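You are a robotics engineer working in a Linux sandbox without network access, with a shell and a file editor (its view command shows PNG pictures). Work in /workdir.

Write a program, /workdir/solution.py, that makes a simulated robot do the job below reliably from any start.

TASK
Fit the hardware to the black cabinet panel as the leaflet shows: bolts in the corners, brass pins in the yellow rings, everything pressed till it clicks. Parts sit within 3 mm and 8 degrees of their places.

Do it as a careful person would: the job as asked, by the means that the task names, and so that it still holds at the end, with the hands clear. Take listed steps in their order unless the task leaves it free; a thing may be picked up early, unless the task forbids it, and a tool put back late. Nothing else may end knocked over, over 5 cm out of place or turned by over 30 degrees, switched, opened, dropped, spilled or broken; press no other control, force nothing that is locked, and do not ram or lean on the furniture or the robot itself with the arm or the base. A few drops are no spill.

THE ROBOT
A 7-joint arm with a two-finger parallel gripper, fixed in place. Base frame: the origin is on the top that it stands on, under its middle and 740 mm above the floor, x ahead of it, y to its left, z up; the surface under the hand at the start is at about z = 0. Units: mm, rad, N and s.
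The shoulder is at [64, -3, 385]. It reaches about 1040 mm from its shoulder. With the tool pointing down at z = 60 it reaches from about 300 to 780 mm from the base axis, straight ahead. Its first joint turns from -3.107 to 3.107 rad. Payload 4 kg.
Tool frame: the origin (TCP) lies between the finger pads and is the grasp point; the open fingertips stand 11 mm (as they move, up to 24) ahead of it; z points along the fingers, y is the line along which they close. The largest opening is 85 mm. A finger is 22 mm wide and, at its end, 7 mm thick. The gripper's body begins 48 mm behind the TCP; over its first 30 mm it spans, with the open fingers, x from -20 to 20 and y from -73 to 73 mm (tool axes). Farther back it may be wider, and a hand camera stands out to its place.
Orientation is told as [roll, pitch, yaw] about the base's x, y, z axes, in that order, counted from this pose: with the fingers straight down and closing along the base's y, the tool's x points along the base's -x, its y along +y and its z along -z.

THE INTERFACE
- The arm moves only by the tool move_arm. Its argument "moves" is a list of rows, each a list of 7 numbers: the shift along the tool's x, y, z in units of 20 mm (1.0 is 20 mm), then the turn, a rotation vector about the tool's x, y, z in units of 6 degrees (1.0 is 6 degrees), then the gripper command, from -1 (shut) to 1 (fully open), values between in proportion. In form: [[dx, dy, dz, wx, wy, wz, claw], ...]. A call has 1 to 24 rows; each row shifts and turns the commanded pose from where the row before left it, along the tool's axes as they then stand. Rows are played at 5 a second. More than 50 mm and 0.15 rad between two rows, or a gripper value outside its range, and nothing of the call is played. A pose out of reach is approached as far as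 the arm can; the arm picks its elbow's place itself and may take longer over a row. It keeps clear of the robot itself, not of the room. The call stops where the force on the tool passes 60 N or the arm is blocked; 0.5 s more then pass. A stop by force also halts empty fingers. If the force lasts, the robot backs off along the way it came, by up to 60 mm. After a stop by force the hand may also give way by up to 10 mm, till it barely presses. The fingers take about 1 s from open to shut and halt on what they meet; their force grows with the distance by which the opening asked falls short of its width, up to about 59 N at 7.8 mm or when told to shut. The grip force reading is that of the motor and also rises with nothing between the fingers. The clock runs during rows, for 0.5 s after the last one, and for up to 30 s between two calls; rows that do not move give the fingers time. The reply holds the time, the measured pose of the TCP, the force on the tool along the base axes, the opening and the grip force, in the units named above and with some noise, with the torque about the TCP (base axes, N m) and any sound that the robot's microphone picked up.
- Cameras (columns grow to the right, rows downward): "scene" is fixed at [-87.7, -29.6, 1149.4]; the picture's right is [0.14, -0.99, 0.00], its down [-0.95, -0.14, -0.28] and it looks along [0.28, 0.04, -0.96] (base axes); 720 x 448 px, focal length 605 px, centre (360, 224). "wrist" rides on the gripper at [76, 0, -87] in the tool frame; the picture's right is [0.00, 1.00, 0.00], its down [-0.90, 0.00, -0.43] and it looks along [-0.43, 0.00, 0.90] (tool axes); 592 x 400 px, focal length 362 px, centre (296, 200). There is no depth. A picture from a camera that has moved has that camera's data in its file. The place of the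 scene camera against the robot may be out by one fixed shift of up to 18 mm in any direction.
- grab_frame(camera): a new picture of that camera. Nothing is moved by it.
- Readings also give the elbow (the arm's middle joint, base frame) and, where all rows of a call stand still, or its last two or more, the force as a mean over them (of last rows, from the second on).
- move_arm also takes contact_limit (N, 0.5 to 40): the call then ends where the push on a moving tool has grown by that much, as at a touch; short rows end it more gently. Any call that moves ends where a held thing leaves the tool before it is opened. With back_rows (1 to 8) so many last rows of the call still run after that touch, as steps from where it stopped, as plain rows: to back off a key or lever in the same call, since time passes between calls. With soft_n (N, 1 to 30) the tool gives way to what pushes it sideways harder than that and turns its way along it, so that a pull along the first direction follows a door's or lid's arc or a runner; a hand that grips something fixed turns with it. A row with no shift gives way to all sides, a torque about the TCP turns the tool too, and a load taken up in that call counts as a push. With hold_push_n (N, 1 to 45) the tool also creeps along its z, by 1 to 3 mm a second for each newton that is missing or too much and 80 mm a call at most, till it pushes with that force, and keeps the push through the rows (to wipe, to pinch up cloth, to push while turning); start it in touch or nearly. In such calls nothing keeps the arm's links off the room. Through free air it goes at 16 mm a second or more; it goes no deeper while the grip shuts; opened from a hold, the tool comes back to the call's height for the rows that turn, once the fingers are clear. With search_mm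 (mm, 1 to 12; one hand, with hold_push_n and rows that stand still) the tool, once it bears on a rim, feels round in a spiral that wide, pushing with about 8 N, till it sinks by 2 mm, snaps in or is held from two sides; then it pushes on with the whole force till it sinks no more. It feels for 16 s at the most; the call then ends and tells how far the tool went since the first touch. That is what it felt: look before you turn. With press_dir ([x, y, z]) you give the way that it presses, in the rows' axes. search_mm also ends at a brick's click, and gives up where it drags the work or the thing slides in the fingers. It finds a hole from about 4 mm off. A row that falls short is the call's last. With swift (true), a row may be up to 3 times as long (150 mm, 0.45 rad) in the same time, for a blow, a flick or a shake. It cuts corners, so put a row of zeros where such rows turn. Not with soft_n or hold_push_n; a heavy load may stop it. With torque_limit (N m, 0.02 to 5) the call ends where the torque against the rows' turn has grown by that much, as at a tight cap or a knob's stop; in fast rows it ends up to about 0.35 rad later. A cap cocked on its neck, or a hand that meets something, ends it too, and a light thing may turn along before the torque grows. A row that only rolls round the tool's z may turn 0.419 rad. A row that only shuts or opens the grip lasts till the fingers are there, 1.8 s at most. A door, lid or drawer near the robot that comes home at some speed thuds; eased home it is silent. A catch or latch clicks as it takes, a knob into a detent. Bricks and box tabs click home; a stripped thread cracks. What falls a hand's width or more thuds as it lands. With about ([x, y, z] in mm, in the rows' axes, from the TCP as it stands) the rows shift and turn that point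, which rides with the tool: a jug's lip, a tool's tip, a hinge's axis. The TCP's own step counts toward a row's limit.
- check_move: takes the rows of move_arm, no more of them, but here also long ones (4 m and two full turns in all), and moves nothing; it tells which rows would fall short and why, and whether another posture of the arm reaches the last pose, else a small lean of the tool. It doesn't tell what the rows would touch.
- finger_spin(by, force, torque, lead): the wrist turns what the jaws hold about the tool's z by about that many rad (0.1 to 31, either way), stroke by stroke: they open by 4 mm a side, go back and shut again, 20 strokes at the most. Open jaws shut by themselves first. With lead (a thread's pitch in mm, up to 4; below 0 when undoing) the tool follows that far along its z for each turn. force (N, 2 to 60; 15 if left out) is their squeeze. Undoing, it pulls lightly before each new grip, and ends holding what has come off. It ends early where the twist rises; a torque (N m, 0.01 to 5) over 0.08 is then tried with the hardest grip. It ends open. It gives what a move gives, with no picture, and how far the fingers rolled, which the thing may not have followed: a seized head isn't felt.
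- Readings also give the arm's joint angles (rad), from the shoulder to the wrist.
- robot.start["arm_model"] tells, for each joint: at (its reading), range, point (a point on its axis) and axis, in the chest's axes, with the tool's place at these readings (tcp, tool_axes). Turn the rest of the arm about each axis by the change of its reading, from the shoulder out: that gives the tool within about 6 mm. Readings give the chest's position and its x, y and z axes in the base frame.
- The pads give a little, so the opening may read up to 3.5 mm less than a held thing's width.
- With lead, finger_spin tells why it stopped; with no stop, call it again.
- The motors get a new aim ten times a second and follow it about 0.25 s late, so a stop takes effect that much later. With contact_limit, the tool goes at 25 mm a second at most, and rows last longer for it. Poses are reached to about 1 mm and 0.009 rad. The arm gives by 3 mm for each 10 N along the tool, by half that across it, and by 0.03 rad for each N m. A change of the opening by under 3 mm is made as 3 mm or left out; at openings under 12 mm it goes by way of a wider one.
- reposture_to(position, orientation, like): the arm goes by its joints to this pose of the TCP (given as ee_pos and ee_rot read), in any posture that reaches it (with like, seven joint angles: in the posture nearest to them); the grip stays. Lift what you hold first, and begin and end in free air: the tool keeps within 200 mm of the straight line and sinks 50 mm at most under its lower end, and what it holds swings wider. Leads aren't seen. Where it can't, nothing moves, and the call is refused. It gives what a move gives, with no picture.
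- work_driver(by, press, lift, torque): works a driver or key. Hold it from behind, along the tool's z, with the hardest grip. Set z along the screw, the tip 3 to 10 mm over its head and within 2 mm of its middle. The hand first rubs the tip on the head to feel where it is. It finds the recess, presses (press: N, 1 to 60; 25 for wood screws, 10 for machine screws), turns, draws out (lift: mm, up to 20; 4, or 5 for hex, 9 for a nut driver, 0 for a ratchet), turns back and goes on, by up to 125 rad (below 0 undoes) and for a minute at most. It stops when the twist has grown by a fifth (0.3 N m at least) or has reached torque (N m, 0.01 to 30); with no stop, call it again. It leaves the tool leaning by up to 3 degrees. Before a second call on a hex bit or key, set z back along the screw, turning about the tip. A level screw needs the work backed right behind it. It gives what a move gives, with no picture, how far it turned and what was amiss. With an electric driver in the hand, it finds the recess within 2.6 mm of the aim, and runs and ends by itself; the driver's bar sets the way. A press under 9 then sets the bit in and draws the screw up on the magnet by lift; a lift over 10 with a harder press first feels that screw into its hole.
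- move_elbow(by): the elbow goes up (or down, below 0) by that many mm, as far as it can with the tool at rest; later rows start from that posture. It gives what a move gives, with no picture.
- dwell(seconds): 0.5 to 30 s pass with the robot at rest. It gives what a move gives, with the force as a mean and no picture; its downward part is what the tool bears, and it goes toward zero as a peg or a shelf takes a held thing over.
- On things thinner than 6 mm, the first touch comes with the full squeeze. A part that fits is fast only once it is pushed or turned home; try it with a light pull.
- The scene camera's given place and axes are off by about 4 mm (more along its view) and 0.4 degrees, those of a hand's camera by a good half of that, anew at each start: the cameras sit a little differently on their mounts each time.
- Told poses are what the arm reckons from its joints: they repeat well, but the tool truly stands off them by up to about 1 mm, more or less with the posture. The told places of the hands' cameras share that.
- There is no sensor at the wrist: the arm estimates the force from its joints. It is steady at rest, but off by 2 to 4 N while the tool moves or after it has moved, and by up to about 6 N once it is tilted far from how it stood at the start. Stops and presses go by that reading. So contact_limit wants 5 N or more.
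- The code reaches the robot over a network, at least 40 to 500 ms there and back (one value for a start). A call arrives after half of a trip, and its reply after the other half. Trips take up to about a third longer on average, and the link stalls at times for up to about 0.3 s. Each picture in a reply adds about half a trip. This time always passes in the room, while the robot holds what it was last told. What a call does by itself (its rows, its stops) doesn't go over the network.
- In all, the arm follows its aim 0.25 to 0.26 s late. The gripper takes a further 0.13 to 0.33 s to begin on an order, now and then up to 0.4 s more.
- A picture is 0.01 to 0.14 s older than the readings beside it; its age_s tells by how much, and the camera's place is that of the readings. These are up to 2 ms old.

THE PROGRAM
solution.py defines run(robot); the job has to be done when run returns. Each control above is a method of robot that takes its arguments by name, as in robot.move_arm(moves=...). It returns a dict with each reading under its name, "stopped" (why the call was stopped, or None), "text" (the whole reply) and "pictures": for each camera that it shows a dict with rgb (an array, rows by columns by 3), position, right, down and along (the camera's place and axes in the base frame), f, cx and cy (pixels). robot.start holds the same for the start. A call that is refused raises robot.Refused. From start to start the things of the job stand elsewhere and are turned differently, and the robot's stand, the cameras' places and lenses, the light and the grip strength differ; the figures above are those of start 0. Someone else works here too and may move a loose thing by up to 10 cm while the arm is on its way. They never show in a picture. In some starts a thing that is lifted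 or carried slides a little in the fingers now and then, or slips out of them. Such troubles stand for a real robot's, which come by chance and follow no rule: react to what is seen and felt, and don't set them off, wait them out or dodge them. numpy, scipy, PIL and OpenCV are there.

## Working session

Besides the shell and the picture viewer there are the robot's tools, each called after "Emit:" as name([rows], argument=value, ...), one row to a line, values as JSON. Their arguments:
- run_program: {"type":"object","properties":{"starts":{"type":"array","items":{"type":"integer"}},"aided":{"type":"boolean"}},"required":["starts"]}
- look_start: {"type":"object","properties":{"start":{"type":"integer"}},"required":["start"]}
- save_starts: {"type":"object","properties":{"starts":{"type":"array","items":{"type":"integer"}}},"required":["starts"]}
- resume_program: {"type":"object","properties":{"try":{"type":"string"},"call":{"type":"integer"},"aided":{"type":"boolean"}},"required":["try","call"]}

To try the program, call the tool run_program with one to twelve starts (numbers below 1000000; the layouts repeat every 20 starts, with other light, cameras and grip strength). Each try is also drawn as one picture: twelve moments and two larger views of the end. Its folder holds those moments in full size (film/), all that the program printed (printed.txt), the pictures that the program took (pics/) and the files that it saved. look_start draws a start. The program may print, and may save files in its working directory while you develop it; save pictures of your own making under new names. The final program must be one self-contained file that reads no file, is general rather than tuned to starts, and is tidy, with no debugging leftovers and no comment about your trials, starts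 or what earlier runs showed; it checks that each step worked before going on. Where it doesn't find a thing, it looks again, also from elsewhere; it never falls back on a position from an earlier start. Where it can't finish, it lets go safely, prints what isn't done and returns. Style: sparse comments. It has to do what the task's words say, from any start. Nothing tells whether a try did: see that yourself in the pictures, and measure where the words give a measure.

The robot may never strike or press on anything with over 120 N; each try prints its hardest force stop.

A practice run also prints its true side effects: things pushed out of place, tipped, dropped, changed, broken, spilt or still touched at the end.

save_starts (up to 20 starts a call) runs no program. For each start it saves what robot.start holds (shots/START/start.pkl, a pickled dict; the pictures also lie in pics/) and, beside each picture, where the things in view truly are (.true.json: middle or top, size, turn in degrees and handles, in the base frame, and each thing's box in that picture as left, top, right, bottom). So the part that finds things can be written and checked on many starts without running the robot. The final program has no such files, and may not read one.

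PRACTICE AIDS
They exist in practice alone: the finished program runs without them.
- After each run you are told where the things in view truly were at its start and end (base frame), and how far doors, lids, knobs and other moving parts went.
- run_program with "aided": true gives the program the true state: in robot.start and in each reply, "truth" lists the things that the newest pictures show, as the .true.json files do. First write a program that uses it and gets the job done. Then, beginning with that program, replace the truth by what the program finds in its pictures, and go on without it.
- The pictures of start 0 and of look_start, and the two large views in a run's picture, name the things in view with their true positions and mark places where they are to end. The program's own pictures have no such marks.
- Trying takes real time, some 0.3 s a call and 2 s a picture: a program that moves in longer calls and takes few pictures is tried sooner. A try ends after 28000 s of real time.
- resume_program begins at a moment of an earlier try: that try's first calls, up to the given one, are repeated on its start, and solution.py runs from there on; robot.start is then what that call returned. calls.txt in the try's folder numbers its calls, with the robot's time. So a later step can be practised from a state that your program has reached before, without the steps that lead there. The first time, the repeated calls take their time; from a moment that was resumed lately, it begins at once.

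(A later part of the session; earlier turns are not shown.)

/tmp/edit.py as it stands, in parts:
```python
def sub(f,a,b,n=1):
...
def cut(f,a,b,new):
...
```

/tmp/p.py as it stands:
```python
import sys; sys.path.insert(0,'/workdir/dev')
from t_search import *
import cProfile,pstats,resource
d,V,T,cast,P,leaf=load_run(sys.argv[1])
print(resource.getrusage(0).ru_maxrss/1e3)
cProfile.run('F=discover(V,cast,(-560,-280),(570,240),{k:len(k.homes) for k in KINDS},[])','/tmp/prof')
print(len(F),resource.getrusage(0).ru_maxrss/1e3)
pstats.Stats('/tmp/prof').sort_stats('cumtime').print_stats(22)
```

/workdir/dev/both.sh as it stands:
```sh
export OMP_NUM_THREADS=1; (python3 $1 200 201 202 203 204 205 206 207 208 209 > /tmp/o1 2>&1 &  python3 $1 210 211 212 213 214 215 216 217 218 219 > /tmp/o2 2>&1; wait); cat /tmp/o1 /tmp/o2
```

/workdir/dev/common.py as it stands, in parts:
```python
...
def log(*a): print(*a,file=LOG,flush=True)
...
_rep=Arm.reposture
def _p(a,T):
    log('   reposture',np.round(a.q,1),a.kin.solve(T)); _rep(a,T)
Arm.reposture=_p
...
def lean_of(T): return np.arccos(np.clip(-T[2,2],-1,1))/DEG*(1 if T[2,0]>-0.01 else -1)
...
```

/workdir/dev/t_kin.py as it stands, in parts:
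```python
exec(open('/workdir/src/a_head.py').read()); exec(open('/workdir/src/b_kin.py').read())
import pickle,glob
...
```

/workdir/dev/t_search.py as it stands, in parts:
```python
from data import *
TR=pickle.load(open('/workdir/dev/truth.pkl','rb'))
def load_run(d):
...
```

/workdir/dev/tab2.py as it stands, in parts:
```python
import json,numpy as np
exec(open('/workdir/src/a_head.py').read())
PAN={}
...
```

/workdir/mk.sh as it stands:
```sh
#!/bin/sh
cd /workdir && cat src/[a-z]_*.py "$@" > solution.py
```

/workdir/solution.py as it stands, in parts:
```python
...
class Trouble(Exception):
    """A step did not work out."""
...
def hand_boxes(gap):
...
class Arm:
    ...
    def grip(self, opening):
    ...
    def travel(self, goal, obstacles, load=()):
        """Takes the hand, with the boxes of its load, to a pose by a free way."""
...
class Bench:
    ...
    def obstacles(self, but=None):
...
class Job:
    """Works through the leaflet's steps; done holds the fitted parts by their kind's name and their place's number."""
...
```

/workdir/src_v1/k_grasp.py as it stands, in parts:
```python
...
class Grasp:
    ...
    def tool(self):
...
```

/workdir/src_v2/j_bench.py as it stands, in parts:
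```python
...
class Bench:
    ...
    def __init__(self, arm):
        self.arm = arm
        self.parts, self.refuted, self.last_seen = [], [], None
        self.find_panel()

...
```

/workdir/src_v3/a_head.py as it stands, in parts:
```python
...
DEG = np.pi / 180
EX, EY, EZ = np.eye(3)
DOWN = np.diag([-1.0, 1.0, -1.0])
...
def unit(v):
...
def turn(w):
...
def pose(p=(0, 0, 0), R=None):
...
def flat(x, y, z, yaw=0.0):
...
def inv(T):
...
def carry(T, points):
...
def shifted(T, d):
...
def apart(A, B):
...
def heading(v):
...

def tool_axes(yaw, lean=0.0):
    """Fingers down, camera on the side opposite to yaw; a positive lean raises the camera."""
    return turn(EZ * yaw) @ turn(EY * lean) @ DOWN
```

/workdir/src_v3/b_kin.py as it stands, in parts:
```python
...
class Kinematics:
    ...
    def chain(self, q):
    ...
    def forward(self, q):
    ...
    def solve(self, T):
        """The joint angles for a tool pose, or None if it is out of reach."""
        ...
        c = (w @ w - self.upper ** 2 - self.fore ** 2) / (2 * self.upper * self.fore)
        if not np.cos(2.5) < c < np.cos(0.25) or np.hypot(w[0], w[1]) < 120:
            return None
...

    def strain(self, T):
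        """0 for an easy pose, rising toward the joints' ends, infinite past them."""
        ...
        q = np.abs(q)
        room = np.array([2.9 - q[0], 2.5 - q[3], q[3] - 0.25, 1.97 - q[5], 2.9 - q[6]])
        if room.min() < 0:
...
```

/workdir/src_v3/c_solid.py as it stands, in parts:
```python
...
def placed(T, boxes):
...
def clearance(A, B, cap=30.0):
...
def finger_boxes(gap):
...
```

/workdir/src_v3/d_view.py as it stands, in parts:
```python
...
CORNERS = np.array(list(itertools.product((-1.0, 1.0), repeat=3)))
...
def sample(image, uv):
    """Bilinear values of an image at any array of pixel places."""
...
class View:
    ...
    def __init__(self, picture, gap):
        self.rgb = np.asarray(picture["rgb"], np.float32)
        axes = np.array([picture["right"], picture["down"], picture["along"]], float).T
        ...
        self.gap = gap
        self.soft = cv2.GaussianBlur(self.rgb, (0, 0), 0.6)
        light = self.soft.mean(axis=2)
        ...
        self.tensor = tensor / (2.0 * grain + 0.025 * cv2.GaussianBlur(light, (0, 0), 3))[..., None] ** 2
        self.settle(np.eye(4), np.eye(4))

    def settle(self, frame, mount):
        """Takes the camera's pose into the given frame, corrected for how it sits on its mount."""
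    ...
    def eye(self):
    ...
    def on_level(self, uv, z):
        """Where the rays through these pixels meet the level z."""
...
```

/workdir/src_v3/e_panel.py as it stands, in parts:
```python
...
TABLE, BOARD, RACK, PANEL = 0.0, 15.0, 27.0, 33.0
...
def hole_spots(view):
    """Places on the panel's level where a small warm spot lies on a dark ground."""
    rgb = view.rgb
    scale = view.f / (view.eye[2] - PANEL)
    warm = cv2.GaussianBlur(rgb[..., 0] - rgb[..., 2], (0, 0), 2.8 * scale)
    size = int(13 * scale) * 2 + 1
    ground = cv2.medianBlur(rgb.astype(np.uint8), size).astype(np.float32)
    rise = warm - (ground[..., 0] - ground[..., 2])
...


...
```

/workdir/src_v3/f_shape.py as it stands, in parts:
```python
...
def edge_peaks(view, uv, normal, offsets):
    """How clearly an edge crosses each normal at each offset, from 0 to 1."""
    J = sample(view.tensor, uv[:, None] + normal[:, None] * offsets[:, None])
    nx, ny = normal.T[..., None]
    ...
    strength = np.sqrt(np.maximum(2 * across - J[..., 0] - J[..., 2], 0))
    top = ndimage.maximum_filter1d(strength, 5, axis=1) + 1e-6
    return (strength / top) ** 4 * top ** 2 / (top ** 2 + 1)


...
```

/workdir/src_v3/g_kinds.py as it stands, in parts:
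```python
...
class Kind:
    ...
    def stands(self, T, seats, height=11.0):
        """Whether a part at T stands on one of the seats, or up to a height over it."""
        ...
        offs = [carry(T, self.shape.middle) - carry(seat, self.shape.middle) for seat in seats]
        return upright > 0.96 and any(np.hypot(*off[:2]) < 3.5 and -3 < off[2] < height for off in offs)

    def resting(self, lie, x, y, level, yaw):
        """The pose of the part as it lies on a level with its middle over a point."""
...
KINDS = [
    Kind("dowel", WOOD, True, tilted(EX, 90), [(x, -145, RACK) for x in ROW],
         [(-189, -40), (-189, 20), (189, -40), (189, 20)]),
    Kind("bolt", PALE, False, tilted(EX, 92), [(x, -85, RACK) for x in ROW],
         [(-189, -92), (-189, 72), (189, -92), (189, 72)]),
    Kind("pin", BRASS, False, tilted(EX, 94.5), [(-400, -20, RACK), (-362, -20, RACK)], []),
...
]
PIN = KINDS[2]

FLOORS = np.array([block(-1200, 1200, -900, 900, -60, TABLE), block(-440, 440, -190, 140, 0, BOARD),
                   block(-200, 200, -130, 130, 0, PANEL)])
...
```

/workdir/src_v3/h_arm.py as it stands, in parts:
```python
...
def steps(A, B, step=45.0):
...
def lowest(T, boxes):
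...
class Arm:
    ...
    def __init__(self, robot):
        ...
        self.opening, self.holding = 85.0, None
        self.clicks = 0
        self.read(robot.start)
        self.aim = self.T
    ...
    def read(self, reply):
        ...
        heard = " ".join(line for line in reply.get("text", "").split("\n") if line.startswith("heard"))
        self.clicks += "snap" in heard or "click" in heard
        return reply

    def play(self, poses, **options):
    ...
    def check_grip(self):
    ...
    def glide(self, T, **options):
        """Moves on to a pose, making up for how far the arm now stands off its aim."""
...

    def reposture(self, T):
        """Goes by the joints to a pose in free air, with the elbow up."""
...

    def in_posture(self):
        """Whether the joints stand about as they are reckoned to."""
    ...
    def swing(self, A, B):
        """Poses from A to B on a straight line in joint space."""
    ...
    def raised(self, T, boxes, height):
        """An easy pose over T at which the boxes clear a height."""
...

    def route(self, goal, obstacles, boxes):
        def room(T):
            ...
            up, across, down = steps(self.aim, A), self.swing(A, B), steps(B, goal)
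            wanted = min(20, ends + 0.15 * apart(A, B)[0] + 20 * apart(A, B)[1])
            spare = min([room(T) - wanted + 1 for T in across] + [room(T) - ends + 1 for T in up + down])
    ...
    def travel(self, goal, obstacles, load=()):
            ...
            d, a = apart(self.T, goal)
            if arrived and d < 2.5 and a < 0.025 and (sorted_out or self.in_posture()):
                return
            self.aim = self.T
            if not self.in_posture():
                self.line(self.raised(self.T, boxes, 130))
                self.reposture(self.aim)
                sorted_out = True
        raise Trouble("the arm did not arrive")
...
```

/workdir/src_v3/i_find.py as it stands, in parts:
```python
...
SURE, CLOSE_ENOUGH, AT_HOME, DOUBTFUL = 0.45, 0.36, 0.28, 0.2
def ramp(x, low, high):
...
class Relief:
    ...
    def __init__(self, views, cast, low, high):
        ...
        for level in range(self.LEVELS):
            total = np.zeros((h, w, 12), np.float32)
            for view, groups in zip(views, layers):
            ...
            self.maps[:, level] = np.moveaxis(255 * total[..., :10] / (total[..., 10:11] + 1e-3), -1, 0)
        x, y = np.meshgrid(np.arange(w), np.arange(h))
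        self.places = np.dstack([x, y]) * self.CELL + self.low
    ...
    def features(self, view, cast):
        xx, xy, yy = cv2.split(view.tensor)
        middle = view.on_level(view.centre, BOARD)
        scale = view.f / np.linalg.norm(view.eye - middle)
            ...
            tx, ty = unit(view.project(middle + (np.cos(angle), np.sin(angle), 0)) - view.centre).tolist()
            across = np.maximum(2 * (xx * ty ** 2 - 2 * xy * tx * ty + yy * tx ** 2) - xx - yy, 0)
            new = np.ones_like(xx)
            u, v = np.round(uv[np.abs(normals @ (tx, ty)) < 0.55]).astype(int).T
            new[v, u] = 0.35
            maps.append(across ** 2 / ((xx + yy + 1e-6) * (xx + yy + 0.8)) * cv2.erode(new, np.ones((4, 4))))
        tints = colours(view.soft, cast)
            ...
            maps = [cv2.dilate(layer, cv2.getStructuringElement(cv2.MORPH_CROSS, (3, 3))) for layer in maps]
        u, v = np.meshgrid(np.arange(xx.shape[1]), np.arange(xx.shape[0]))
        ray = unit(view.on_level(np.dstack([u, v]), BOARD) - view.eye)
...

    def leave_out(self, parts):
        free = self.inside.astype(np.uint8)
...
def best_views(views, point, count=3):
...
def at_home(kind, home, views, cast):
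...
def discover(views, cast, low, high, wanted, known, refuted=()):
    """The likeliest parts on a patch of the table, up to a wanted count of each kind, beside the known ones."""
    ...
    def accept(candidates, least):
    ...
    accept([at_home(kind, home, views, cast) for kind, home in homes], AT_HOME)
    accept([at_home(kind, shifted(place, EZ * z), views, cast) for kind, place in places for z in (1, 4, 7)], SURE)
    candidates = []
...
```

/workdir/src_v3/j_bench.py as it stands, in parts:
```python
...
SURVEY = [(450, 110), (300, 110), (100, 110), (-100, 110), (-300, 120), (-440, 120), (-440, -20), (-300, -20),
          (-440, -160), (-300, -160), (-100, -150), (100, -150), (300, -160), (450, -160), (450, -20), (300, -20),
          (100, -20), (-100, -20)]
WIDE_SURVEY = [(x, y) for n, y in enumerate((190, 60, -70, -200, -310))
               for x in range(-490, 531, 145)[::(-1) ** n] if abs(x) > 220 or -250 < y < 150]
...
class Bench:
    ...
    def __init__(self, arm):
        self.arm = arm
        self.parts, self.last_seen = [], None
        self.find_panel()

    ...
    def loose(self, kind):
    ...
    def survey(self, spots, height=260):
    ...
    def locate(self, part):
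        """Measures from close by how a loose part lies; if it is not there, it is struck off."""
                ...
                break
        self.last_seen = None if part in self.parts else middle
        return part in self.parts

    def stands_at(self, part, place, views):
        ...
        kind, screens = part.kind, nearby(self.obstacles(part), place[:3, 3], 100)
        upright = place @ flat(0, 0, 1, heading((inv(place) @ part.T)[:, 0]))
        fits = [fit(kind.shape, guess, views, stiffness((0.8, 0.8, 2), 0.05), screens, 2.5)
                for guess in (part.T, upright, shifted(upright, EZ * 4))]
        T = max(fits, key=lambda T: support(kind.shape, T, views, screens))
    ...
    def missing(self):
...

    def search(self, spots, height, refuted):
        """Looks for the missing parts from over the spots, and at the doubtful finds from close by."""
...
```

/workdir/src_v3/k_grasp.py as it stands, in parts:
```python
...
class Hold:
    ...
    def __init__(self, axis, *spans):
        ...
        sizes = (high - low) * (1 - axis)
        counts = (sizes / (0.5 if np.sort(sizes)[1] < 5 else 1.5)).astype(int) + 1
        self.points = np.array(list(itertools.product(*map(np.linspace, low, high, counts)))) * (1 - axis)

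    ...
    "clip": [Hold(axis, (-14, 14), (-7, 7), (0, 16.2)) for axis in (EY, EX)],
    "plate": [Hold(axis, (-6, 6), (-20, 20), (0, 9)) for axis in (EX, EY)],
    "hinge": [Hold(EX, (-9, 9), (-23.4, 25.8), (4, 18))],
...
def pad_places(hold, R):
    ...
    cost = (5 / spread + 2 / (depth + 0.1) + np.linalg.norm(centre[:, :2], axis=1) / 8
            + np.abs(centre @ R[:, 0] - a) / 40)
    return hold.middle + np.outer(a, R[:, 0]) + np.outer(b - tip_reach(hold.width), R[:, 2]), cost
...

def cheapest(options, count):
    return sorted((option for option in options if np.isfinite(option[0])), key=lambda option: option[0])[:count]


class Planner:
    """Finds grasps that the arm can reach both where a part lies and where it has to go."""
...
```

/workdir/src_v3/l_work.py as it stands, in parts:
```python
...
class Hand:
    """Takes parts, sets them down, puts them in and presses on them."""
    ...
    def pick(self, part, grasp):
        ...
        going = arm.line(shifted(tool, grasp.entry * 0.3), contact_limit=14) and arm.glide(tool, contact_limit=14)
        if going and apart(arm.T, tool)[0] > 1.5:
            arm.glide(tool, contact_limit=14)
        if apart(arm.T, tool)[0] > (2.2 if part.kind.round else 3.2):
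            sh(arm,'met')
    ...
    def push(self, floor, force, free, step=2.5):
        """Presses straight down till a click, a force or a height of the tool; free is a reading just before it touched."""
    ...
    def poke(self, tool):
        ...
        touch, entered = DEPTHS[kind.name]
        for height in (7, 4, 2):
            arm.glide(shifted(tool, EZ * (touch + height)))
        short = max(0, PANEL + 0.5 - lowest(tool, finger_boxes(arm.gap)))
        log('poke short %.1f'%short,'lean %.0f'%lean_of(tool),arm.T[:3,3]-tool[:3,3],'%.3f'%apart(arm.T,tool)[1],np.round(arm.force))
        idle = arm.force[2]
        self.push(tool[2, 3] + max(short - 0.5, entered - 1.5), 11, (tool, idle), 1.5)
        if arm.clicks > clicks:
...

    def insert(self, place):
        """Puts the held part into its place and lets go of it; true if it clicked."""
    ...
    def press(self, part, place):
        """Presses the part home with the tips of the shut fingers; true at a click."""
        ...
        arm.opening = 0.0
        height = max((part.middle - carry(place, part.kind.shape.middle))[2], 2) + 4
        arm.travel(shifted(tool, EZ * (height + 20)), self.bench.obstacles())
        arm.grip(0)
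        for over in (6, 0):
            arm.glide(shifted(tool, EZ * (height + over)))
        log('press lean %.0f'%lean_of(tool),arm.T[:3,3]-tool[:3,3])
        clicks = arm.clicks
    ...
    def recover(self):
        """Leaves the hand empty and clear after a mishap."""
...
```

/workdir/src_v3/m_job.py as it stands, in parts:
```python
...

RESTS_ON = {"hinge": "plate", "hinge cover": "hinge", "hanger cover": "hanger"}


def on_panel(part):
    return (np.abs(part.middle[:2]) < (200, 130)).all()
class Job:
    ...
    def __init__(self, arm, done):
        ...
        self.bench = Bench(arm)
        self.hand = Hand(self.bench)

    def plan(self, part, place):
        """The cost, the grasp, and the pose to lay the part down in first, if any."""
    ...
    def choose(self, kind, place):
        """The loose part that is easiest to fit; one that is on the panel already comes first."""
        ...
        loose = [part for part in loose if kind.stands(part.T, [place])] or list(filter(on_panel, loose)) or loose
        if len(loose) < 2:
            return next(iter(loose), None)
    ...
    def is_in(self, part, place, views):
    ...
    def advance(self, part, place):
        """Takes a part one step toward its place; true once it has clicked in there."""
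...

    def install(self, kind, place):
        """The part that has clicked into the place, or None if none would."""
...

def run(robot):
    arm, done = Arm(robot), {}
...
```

```bash
cd /workdir; cat > /tmp/e.py <<'E'
import sys; sys.path.insert(0,'/workdir/dev')
from edit import *
# memory
sub('d_view.py','self.rgb = np.asarray(picture["rgb"], np.float32)','self.rgb = np.asarray(picture["rgb"], np.uint8)')
cut('d_view.py','        self.soft = cv2.GaussianBlur','        self.settle(np.eye(4)','''        self.soft = cv2.GaussianBlur(self.rgb.astype(np.float32), (0, 0), 0.6)
        light = self.soft.mean(axis=2)
        red, green, blue = cv2.split(cv2.GaussianBlur(self.soft, (0, 0), 0.55))
        tones = np.dstack([light, 1.5 * (red - green), 1.5 * (green - blue)])
        dx, dy = (cv2.Scharr(tones, -1, *order) / 32 for order in ((1, 0), (0, 1)))
        xx, xy, yy = (dx * dx).sum(axis=2), (dx * dy).sum(axis=2), (dy * dy).sum(axis=2)
        noise = 2.0 * float(np.sqrt(np.percentile((xx + yy)[::3, ::3], 40))) + 0.025 * cv2.GaussianBlur(light, (0, 0), 3)
        # The squared slope of the picture, as a vector at twice the slope's angle.
        self.slopes = np.dstack([xx - yy, 2 * xy]) / (noise[..., None] + 1e-3) ** 2
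''')
cut('f_shape.py','    J = sample(view.tensor','    top = ndimage','''    slopes = sample(view.slopes, uv[:, None] + normal[:, None] * offsets[:, None])
    nx, ny = normal.T[..., None]
    strength = np.sqrt(np.maximum(slopes[..., 0] * (nx ** 2 - ny ** 2) + slopes[..., 1] * 2 * nx * ny, 0))
''')
sub('e_panel.py','    rgb = view.rgb\n','    rgb = view.soft\n')
sub('e_panel.py','cv2.medianBlur(rgb.astype(np.uint8), size)','cv2.medianBlur(view.rgb, size)')
cut('i_find.py','            total = np.zeros((h, w, 12)','        x, y = np.meshgrid(np.arange(w)','''            total, z = np.zeros((3, h, w, 4), np.uint16), (level + 0.5) * self.RISE
            for view, groups in zip(views, layers):
                rim = (view.on_level((CORNERS[::2, :2] + 1) * view.centre, z)[:, :2] - self.low) / self.CELL
                (x0, y0), (x1, y1) = np.clip([rim.min(axis=0), rim.max(axis=0)], 0, self.size).astype(int)
                K = np.array([[view.f, 0, view.centre[0]], [0, view.f, view.centre[1]], [0, 0, 1]])
                corner = np.append(self.low + np.array([x0, y0]) * self.CELL, z)
                H = K @ view.C[:3, :3].T @ np.column_stack([EX * self.CELL, EY * self.CELL, corner - view.eye])
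                for k, group in enumerate(groups if x1 > x0 and y1 > y0 else ()):
                    total[k, y0:y1, x0:x1] += cv2.warpPerspective(
                        group, H, (int(x1 - x0), int(y1 - y0)), flags=cv2.INTER_LINEAR | cv2.WARP_INVERSE_MAP)
            scale = np.float32(255) / np.maximum(total[2, ..., 3], 3)
            for k in range(self.WAYS + 4):
                self.maps[k, level] = total[k // 4, ..., k % 4] * scale
''')
sub('i_find.py','        xx, xy, yy = cv2.split(view.tensor)\n','        cosine, sine = cv2.split(view.slopes)\n        slope = np.hypot(cosine, sine) + 1e-6\n')
sub('i_find.py','across = np.maximum(2 * (xx * ty ** 2 - 2 * xy * tx * ty + yy * tx ** 2) - xx - yy, 0)\n            new = np.ones_like(xx)','across = np.maximum(cosine * (ty ** 2 - tx ** 2) - sine * (2 * tx * ty), 0)\n            new = np.ones_like(slope)')
sub('i_find.py','((xx + yy + 1e-6) * (xx + yy + 0.8))','(slope * (slope + 0.8))')
cut('i_find.py','        u, v = np.meshgrid(np.arange(xx','    def leave_out','''        u, v = np.meshgrid(np.arange(slope.shape[1]), np.arange(slope.shape[0]))
        ray = unit(view.on_level(np.dstack([u, v]), BOARD) - view.eye)
        weight = (255 * view.free * np.maximum(ray[..., 2] ** 8, 0.03)).astype(np.float32)
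        layers = [(layer * weight + 0.5).astype(np.uint8) for layer in maps + list(cv2.split(tints)) + [1, 1]]
        return [cv2.merge(layers[k:k + 4]) for k in (0, 4, 8)]

''')
E
python /tmp/e.py; OMP_NUM_THREADS=1 python /tmp/p.py 209 | sed 's/  */ /g;s/.workdir.src.//' | cut -c1-120 | grep -v '^$' | head -14; sh dev/both.sh dev/t_search.py > /tmp/new.txt; cat /tmp/new.txt | grep 'MISS\|F0.[0-5]\| e[0-9]'| cut -c1-200
```

```text
260.56
20 458.492
Mon Dec 28 20:17:59 2026 /tmp/prof
 6192676 function calls (6192674 primitive calls) in 19.271 seconds
 Ordered by: cumulative time
 List reduced from 300 to 22 due to restriction <22>
 ncalls tottime percall cumtime percall filename:lineno(function)
 1 0.000 0.000 19.271 19.271 {built-in method builtins.exec}
 1 0.001 0.001 19.270 19.270 <string>:1(<module>)
 1 0.004 0.004 19.269 19.269 i_find.py:299(discover)
 798 0.029 0.000 13.861 0.017 i_find.py:238(examine)
 1484 1.414 0.001 9.267 0.006 f_shape.py:119(fit)
 24 0.012 0.001 8.471 0.353 i_find.py:283(polish)
 12488 0.551 0.000 6.029 0.000 f_shape.py:87(edges)
202 | dowel 0.67 t98/90, | pin MISS[-295.  159.    5.] F0.40[-291.  151.    7.] 21s
208 | dowel 0.50 t90/90, | pin 0.30 e11.8 t143/30, 0.40 t94/94, 15s
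219 | dowel MISS[-429.  -11.   19.] 0.48 t90/90, F0.58[ -34. -169.   30.] | plate MISS[ 441. -112.   17.] F0.42[197.  53.  52.] | hanger cover F0.66[-280.   75.   26.] 20s
```

```bash
cd /workdir; cat > /tmp/e.py <<'E'
import sys; sys.path.insert(0,'/workdir/dev')
from edit import *
# --- arm
sub('h_arm.py','        self.clicks = 0\n','        self.clicks = self.pops = 0\n')
sub('h_arm.py','        self.clicks += "snap" in heard or "click" in heard\n','        self.clicks += "snap" in heard or "click" in heard\n        self.pops += "pop" in heard\n')
cut('h_arm.py','    def reposture(self, T)','    def in_posture','''    def reposture(self, q):
        """Goes by the joints to these angles; false if the arm will not."""
        B = self.kin.chain(q)[0]
        angles = Rotation.from_matrix(B[:3, :3] @ DOWN).as_euler("xyz")
        try:
            self.read(self.robot.reposture_to(position=B[:3, 3].tolist(), orientation=angles.tolist(), like=q.tolist()))
        except self.robot.Refused as refusal:
            log('   refused',refusal)
            return False
        self.aim = self.T
        self.check_grip()
        return True

    def sort_out(self, goal, obstacles, boxes):
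        """Brings the joints back to the posture that is reckoned with, over the hand's place or over the goal."""
        self.line(self.raised(self.T, boxes, 130))
        options = []
        for T, height in itertools.product((self.T, goal), (130, 210, 290, 370)):
            T = self.raised(T, boxes, height)
            if np.isfinite(self.kin.strain(T)):
                q = self.kin.solve(T)
                path = np.linspace(self.q, q, 2 * int(np.abs(q - self.q).max() / 0.4) + 3)
                room = min(clearance(placed(self.kin.forward(p), boxes), obstacles, 25) for p in path[1:])
                options.append((self.kin.strain(T) + apart(self.T, T)[0] / 200 - room / 3, path))
        for _, path in cheapest(options, 1):
            if not self.reposture(path[-1]):
                for q in path[2::2]:
                    self.reposture(q)

''')
cut('h_arm.py','    def route(self','            wanted = min','''    def leg(self, A, B):
        """Poses from A to B, on a straight line where that lies within reach."""
        line = steps(A, B)
        reached = [self.kin.solve(T) is not None for T in [A] + line]
        return self.swing(A, B) if reached[0] and reached[-1] and not all(reached) else line

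    def route(self, goal, obstacles, boxes):
        def room(T):
            return clearance(placed(T, boxes), obstacles)

        best, widest = None, -np.inf
        ends = min(room(self.aim), room(goal), 12.0)
        for height in (0, 90, 140, 200, 290, 380):
            A, B = (self.raised(T, boxes, height) if height else T for T in (self.aim, goal))
            if self.kin.solve(A) is None or self.kin.solve(B) is None:
                continue
            up, across, down = self.leg(self.aim, A), self.swing(A, B), self.leg(B, goal)
''')
sub('h_arm.py','''                self.line(self.raised(self.T, boxes, 130))
                self.reposture(self.aim)
''','''                self.sort_out(goal, obstacles, boxes)
''')
sub('h_arm.py','''if arrived and d < 2.5 and a < 0.025 and (sorted_out or self.in_posture()):''','''if arrived and d < 3.5 and a < 0.03 and (sorted_out or self.in_posture()):''')
sub('h_arm.py','''            if not self.in_posture():
                self.sort_out''','''            if not arrived or not self.in_posture():
                self.sort_out''')
cut('k_grasp.py','def cheapest(options','class Planner','')
sub('a_head.py','def tool_axes(','''def cheapest(options, count):
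    return sorted((option for option in options if np.isfinite(option[0])), key=lambda option: option[0])[:count]


def tool_axes(''')
sub('b_kin.py','np.cos(2.5) < c','np.cos(2.48) < c'); sub('b_kin.py','2.5 - q[3]','2.48 - q[3]')
# --- grasps
sub('k_grasp.py','''        counts = (sizes / (0.5 if np.sort(sizes)[1] < 5 else 1.5)).astype(int) + 1
''','''        self.broad = np.sort(sizes)[1] >= 5
        counts = (sizes / (1.5 if self.broad else 0.5)).astype(int) + 1
''')
sub('k_grasp.py','''            + np.abs(centre @ R[:, 0] - a) / 40)''','''            + np.abs(centre @ R[:, 0] - a) / 40 + hold.broad * 2 * ramp(depth, 5, 2.5))''')
sub('k_grasp.py','(-20, 20), (0, 9)) for axis','(-20, 20), (0, 7.5)) for axis')
# --- kinds
sub('g_kinds.py','upright > 0.96','upright > 0.93')
sub('g_kinds.py','''    def resting(self''','''    def started(self, place):
        """The ways in which a part may stand on a place before it has clicked in."""
        poses = [shifted(place, EZ * z) for z in (1, 4, 7)]
        if self.name == "hinge":
            poses.append(place @ pose(self.shape.middle, turn(EX * 14 * DEG)) @ pose(-self.shape.middle))
        return poses

    def resting(self''')
sub('i_find.py','''accept([at_home(kind, shifted(place, EZ * z), views, cast) for kind, place in places for z in (1, 4, 7)], SURE)''','''accept([at_home(kind, T, views, cast) for kind, place in places for T in kind.started(place)], SURE)''')
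sub('j_bench.py','''        upright = place @ flat(0, 0, 1, heading((inv(place) @ part.T)[:, 0]))
''','''        upright = place @ flat(0, 0, 0, heading((inv(place) @ part.T)[:, 0]))
''')
sub('j_bench.py','for guess in (part.T, upright, shifted(upright, EZ * 4))]','for guess in [part.T] + kind.started(upright)]')
# --- bench: remember refuted finds
sub('j_bench.py','self.parts, self.last_seen = [], None\n','self.parts, self.refuted, self.last_seen = [], [], None\n')
sub('j_bench.py','''        self.last_seen = None if part in self.parts else middle
        return part in self.parts
''','''        found = part in self.parts
        self.last_seen = None if found else middle
        self.refuted += [] if found else [part]
        return found
''')
cut('j_bench.py','    def search(self, spots','','''    def search(self, spots, height):
        """Looks for the missing parts from over the spots, and at the doubtful finds from close by."""
        views = self.survey(spots, height)
        low, high = np.min(spots, axis=0) - 120, np.max(spots, axis=0) + 120
        for _ in range(3 if views else 0):
            found = discover(views, self.cast, low, high, self.missing(), self.parts, self.refuted)
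            self.parts += found
            log('found',[(p.kind.name,np.round(p.middle).astype(int).tolist(),round(float(p.score),2)) for p in found if len(found)<6 or p.score<0.45])
            doubtful = [part for part in found if part.score < 0.52 and not part.kind.stands(part.T, part.kind.homes, 3)]
            if all([self.locate(part) for part in doubtful]):
                break

    def find_missing(self):
        """Looks around where a part was last seen, then all over, then all over from elsewhere."""
        plans = [(SURVEY, 260), (WIDE_SURVEY, 230)]
        if self.last_seen is not None:
            x, y = np.clip(self.last_seen[:2], (-430, -170), (440, 110))
            plans.insert(0, ([(x + dx, y + dy) for dx, dy in ((-60, -50), (60, -50), (60, 50), (-60, 50))], 250))
        for spots, height in plans:
            if self.missing():
                self.refuted = [] if spots is WIDE_SURVEY else self.refuted
                self.search(spots, height)
        log('missing',[k.name for k in self.missing()])
        self.last_seen = None

    def start_afresh(self, doubted):
        """Forgets all loose parts and finds them anew, at first leaving the doubted ones aside."""
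        self.parts, self.refuted, self.last_seen = [part for part in self.parts if part.fitted], doubted, None
        self.find_missing()
''')
# --- hand
sub('l_work.py','''        if going and apart(arm.T, tool)[0] > 1.5:
            arm.glide(tool, contact_limit=14)
''','''        for _ in range(2):
            going = going and apart(arm.T, tool)[0] > 1.2 and arm.glide(tool, contact_limit=14)
''')
cut('l_work.py','        for height in (7, 4, 2):','        short = max','''        for height in (7, 4, 2):
            if not arm.glide(shifted(tool, EZ * (touch + height)), contact_limit=10):
                log('stopped on the way',arm.T[2,3]-tool[2,3])
                arm.line(shifted(arm.T, EZ * 4))
                return False
''')
cut('l_work.py','        short = max','    def insert','''        floor = tool[2, 3] + max(PANEL - lowest(tool, finger_boxes(arm.gap)), -1.5)
        log('poke floor %.1f'%(floor-tool[2,3]),'lean %.0f'%lean_of(tool),arm.T[:3,3]-tool[:3,3],'%.3f'%apart(arm.T,tool)[1],np.round(arm.force))
        idle = arm.force[2]
        self.push(max(floor, tool[2, 3] + entered - 1.5), 11, (tool, idle), 1.5)
        blocked = arm.T[2, 3] > tool[2, 3] + entered
        if arm.clicks == clicks and not blocked:
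            aslant = kind.round and abs(self.held[2, 2]) < np.cos(25 * DEG)
            self.push(floor, 13 if aslant else 50, (arm.T, idle), 1.5)
            blocked = kind.name in RESTS_ON and arm.force[2] - idle > 48
        log('blocked at' if blocked and arm.clicks==clicks else 'entered to','%.1f'%(arm.T[2,3]-tool[2,3]),'F %.0f'%(arm.force[2]-idle))
        if arm.clicks > clicks or not blocked:
            return True
        arm.line(shifted(arm.T, EZ * 4))
        return False

''')
sub('l_work.py','''        height = max((part.middle - carry(place, part.kind.shape.middle))[2], 2) + 4
''','''        height = max(carry(part.T, part.kind.shape.corners)[:, 2].max() - top[2], 2) + 4
''')
sub('l_work.py','''            arm.glide(shifted(tool, EZ * (height + over)))
''','''            arm.glide(shifted(tool, EZ * (height + over)), contact_limit=10)
''')
sub('g_kinds.py','PIN = KINDS[2]\n','PIN = KINDS[2]\nRESTS_ON = {"hinge": "plate", "hinge cover": "hinge", "hanger cover": "hanger"}\n')
sub('m_job.py','RESTS_ON = {"hinge": "plate", "hinge cover": "hinge", "hanger cover": "hanger"}\n\n\n','ATTEMPTS = 20\n\n\n')
sub('m_job.py','''        self.hand = Hand(self.bench)
''','''        self.hand = Hand(self.bench)
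        self.pops = 0
''')
cut('m_job.py','    def install(self','def run(robot)','''    def install(self, kind, n):
        """Works at one place till a part has clicked in there or a fitted one is heard to come out; false on giving up."""
        part, place = None, kind.places[n]
        log('=====',kind.name,place[:2,3],self.arm.reply['time'],'cpu %.0f'%time.process_time())
        self.hand.failed.clear()
        for attempt in range(1, ATTEMPTS):
            try:
                if attempt % 8 == 0:
                    self.bench.start_afresh([part] if part else [])
                if part not in self.bench.loose(kind):
                    part = self.choose(kind, place)
                if part is None:
                    return False
                if self.advance(part, place):
                    part.T, part.fitted = place @ flat(0, 0, 0, heading((inv(place) @ part.T)[:, 0])), True
                    self.done[kind.name, n] = part
                    return True
            except (Trouble, ValueError) as trouble:
                print(f"{kind.name}: {trouble}")
                log('TROUBLE',trouble if isinstance(trouble,Trouble) else __import__('traceback').format_exc())
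                self.hand.recover()
            if self.arm.pops > self.pops:
                return True
        return False

    def due(self, given_up):
        """The first place in the leaflet's order that is open and has what it rests on."""
        return next(((kind, n) for kind in KINDS for n in range(len(kind.places))
                     if (kind.name, n) not in [*self.done, *given_up]
                     and (kind.name not in RESTS_ON or (RESTS_ON[kind.name], n) in self.done)), None)

    def fit_all(self):
        given_up = []
        while self.due(given_up):
            kind, n = self.due(given_up)
            if not self.install(kind, n) or self.arm.pops > 10:
                given_up.append((kind.name, n))
            if self.arm.pops > self.pops:
                self.check_all()

    def still_in(self, part, place, views):
        return self.is_in(part, place, best_views(views, part.middle)) or (
            self.bench.locate(part) and part.kind.stands(part.T, [place]))

    def check_all(self):
        """Looks the fitted parts over: one that is gone is loose again, one that may stand proud is pressed again."""
        log('===== check',self.arm.reply['time'],'cpu %.0f'%time.process_time())
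        popped, self.pops = self.arm.pops > self.pops, self.arm.pops
        views = self.bench.survey([(-140, -70), (-140, 60), (0, 60), (140, 60), (140, -70), (0, -70)], 220)
        for (name, n), part in list(self.done.items()):
            place = part.kind.places[n]
            covered = any(RESTS_ON.get(other) == name for other, k in self.done if k == n)
            baseless = name in RESTS_ON and (RESTS_ON[name], n) not in self.done
            if baseless or ((popped or not covered) and not self.still_in(part, place, views)):
                part.fitted = False
                del self.done[name, n]
            elif not covered and (popped or (part.middle - carry(place, part.kind.shape.middle))[2] > 4.5):
                with contextlib.suppress(Trouble):
                    self.hand.press(part, place)

    def work(self):
        try:
            self.fit_all()
            self.check_all()
            self.fit_all()
        finally:
            self.hand.recover()


''')
sub('m_job.py','''        if len(loose) < 2:''','''        if len(loose) < 2:''')
E
python /tmp/e.py; python - <<'E'
s=open('/workdir/dev/common.py').read()
s=s.replace('''def _p(a,T):
    log('   reposture',np.round(a.q,1),a.kin.solve(T)); _rep(a,T)''','''def _p(a,q):
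    q0=a.q; r=_rep(a,q)
    if not r or np.abs(a.q-q).max()>0.2 or np.abs(q0-q).max()>1.5: log('   reposture',np.round(q0,1),q,r,a.q)
    return r''')
open('/workdir/dev/common.py','w').write(s)
E
cat dev/t_plan.py; sed -n '/def advance/,/def install/p' src/m_job.py
```

```text
from data import *
K={k.name:k for k in KINDS}
st=pickle.load(open(sorted(glob.glob('/workdir/shots/*/start.pkl'))[0],'rb'))
def scene(d):
    d=glob.glob('/workdir/runs/01[89]_start'+d)[0]; F=pickle.load(open(d+'/found.pk','rb')); P,leaf=F[-2][1],F[-1][1]
    parts=[Part(K[n],T,s) for n,T,s in F[:-2]]; kin=Kinematics(st); kin.frame=P
    return parts,kin,np.concatenate([FURNITURE,WALL,leaf,placed(inv(P),ROBOT_STAND)])
lean=lambda T:int(round(np.arccos(np.clip(-T[2,2],-1,1))/DEG))*(1 if T[2,0]>-0.01 else -1)
if __name__=='__main__':
  for d in sys.argv[1:]:
    parts,kin,fixed=scene(d); t=time.time(); line=d
    for kind in KINDS:
        line+=' '+kind.name[:2]+kind.name[6:8].strip()+':'
        todo=[p for p in parts if p.kind is kind]
        for place in kind.places:
            opts=[]
            for part in todo:
                pl=Planner(kin,np.concatenate([fixed]+[p.boxes for p in parts if p is not part]))
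                c,g=pl.direct(kind,part.T,place); s=' %.1f'%c if g else ' '
                if g is not None:
                    a,b=lean(g.tool),lean(pl.seat(kind,place,g.G,g.width)[1]@g.G)
                    if abs(a)>26 or abs(b)>26: s+='(%d,%d)'%(a,b)
                if c>4.5:
                    c2,g,T=pl.staged(kind,part.T,place); s+='>%.1f'%c2; c=min(c,c2)
                    if g is None: s+=str(np.round(part.middle).astype(int)).replace(' ','_')
                    elif apart(g.tool,g.T@g.G)[1]>0.01 or g.width not in [h.width for h in HOLDS[kind.name]]: s+='r%.0f/%.0f'%(g.width,apart(g.tool,g.T@g.G)[1]/DEG)
                opts.append((c,s,part))
            if not opts: continue
            c,s,part=min(opts,key=lambda o:o[0]); todo.remove(part); line+=s
            part.T=place
    print(line,'%.0fs'%(time.time()-t),flush=True)
    def advance(self, part, place):
        """Takes a part one step toward its place; true once it has clicked in there."""
        hand, kind = self.hand, part.kind
        self.clear_away(part, place)
        if not self.bench.locate(part):
            raise Trouble("the part is not where it was")
        _, grasp, rest = self.plan(part, place)
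        if grasp is None and not kind.round:
            grasp, rest = hand.planner(part).tumbled(kind, part.T)
        misses = sum(np.linalg.norm(tool[:3, 3] - part.middle) < 45 for tool in hand.failed)
        if (grasp is None or misses > 2) and not kind.stands(part.T, kind.homes + kind.places):
            shove = hand.planner(part).shove(kind, part.T)
            if shove:
                hand.failed.clear()
                hand.shove(part, *shove)
                return False
        if grasp is None:
            if kind.stands(part.T, [place]):
                return hand.press(part, place)
            raise Trouble("there is no way to take the part")
        hand.pick(part, grasp)
        if rest is not None:
            hand.put_down(rest)
            return False
        clicked = hand.insert(place)
        is_in = self.is_in(part, place, [self.arm.look()])
        return clicked or (is_in and hand.press(part, place))

    def install(self, kind, n):
```

```bash
cd /workdir; sh dev/both.sh dev/t_plan.py | sed 's/ do:.* cl:/ cl:/' | cut -c1-210
```

```text
200 cl: 1.3 >2.7 pl: 2.5 4.7(1,-30)>4.9 hi: 2.8 >2.5 hico: 2.0 2.6 ha: 1.6 hac: 1.4 18s
201 cl: 1.3 >2.8 pl: 2.4 5.0(33,-20)>5.9 hi: 1.6 4.1 hico: 1.8 2.5 ha: 1.6 hac: 1.4 19s
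202 cl: 1.3 >5.4r25/10 pl: 3.0 5.0(35,-20)>4.7 hi: 2.0(-35,-20) 3.4 hico: 2.5 2.5 ha: 1.6 hac: 1.4 20s
203 cl: 1.3 >3.2 pl: 3.9(-40,-40) 2.0 hi: 2.0 1.4 hico: 2.5 1.7 ha: 1.6 hac: 1.4 14s
204 cl: 1.3 >3.2 pl: 2.5 3.4(-10,-30) hi: 1.8 2.0 hico: 2.0 2.6 ha: 1.6 hac: 1.4 19s
205 cl: 1.4 >2.6 pl: 2.4 3.4(-30,-30) hi: 1.8 >2.6 hico: 2.0 2.5 ha: 1.6 hac: 1.4 18s
206 cl: 1.3 1.3 pl: 2.5 4.7(1,-30)>5.8 hi: 1.5 2.1 hico: 1.7 4.4 ha: 1.6 hac: 1.4 16s
207 cl: 1.3 >2.6 pl: 2.1 4.5 hi: 1.5 2.0(-36,-20) hico: 1.7 2.5 ha: 1.6 hac: 1.5 14s
208 cl: >2.8 >9.9 pl: 3.9(-40,-40) >5.6 hi: >2.5 4.6>2.9 hico: 2.5 1.7 ha: 1.8(-30,0) hac: 1.5 16s
209 cl: 1.3 >2.6 pl: 5.7(-29,-40)>3.7 5.6(-51,-20)>5.0 hi: 1.5 >2.7 hico: 1.7 2.6 ha: >3.2 hac: 1.4 23s
210 cl: 1.3 1.4 pl: 3.9(-40,-40) 2.4 hi: 2.0 1.5 hico: 2.5 1.7 ha: 1.6 hac: 2.1 15s
211 cl: 1.3 >9.5r25/0 pl: 3.9(-40,-40) 4.4 hi: 1.9 1.5 hico: 2.6 1.7 ha: 1.6 hac: 1.4 15s
212 cl: 1.4 1.4 pl: 3.9(-40,-40) 2.2 hi: 2.0 1.4 hico: 2.6 1.7 ha: 1.6 hac: 1.4 16s
213 cl: 1.3 >2.6 pl: 2.4 4.5 hi: 1.8 2.0 hico: 2.0 2.6 ha: 3.0 hac: 1.5 20s
214 cl: 1.3 >2.6 pl: 2.0 3.7(-27,-30) hi: 1.4 2.0 hico: 1.7 2.6 ha: 1.6 hac: 1.5 16s
215 cl: 1.3 >2.6 pl: 3.4(35,-20) 4.2(37,-30) hi: 1.4 2.0 hico: 1.7 2.5 ha: >3.1 hac: 1.4 20s
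216 cl: 1.3 1.3 pl: 3.9(-40,-40) 2.1 hi: 2.0 1.5 hico: 2.5 1.8 ha: 2.2(-36,-10) hac: 1.4 15s
217 cl: 1.4 >10.6 pl: 4.4 2.0 hi: 2.0 2.0 hico: 2.5 1.7 ha: 1.5 hac: 1.4 13s
218 cl: 1.3 >5.1r25/10 pl: 6.3(51,20)>3.7 5.6(-51,-20)>5.0 hi: 1.4 >2.8 hico: 1.7 2.6 ha: 1.5 hac: 1.4 18s
219 cl: 1.3 >4.2 pl: 2.8 >7.1 hi: 2.0(-36,-20) 2.1 hico: 2.4 2.5 ha: 1.8 hac: 1.4 17s
```

```bash
cd /workdir
cat > dev/drop.py <<'E'


ONLY=None; DROPS=1
_rng=np.random.default_rng(int(time.time()*1000)%100000+os.getpid())
_pick=Hand.pick; _left={}
def _dp(h,part,grasp):
    _pick(h,part,grasp)
    key=(part.kind.name,sum(p.fitted for p in h.bench.parts))
    _left.setdefault(key,DROPS if part.kind.name not in ('dowel','bolt') or _rng.random()<0.5 else 0)
    if _left[key]<=0: return
    _left[key]-=1; arm=h.arm; place=part.kind.places[_rng.integers(len(part.kind.places))]
    for _ in range(40):
        t=_rng.uniform(0.1,0.95); p=part.middle*(1-t)+place[:3,3]*t+np.append(_rng.normal(0,25,2),0); p[2]=_rng.uniform(90,190)
        T=pose(p,turn(EZ*_rng.normal(0,0.6))@turn(np.append(_rng.normal(0,0.35,2),0))@arm.T[:3,:3])
        if arm.kin.strain(T)<0.6 and T[2,2]<-0.5 and clearance(placed(T,np.concatenate([hand_boxes(arm.gap),h.load])),h.bench.obstacles(part))>15: break
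    else: return
    arm.travel(T,h.bench.obstacles(part),h.load)
    log('DROP',part.kind.name,p); arm.holding=None; arm.grip(min(arm.gap+25,85))
    raise Trouble('dropped on purpose')
Hand.pick=_dp
_due=Job.due
def _d(j,given_up):
    return _due(j,list(given_up)+[(k.name,n) for k in KINDS for n in range(4) if ONLY and k.name not in ONLY])
Job.due=_d
E
./mk.sh dev/common.py; python -c "
import ast;ast.parse(open('solution.py').read())"; python -m pyflakes solution.py 2>&1 | head
```

```text
python3.13: No module named pyflakes
```

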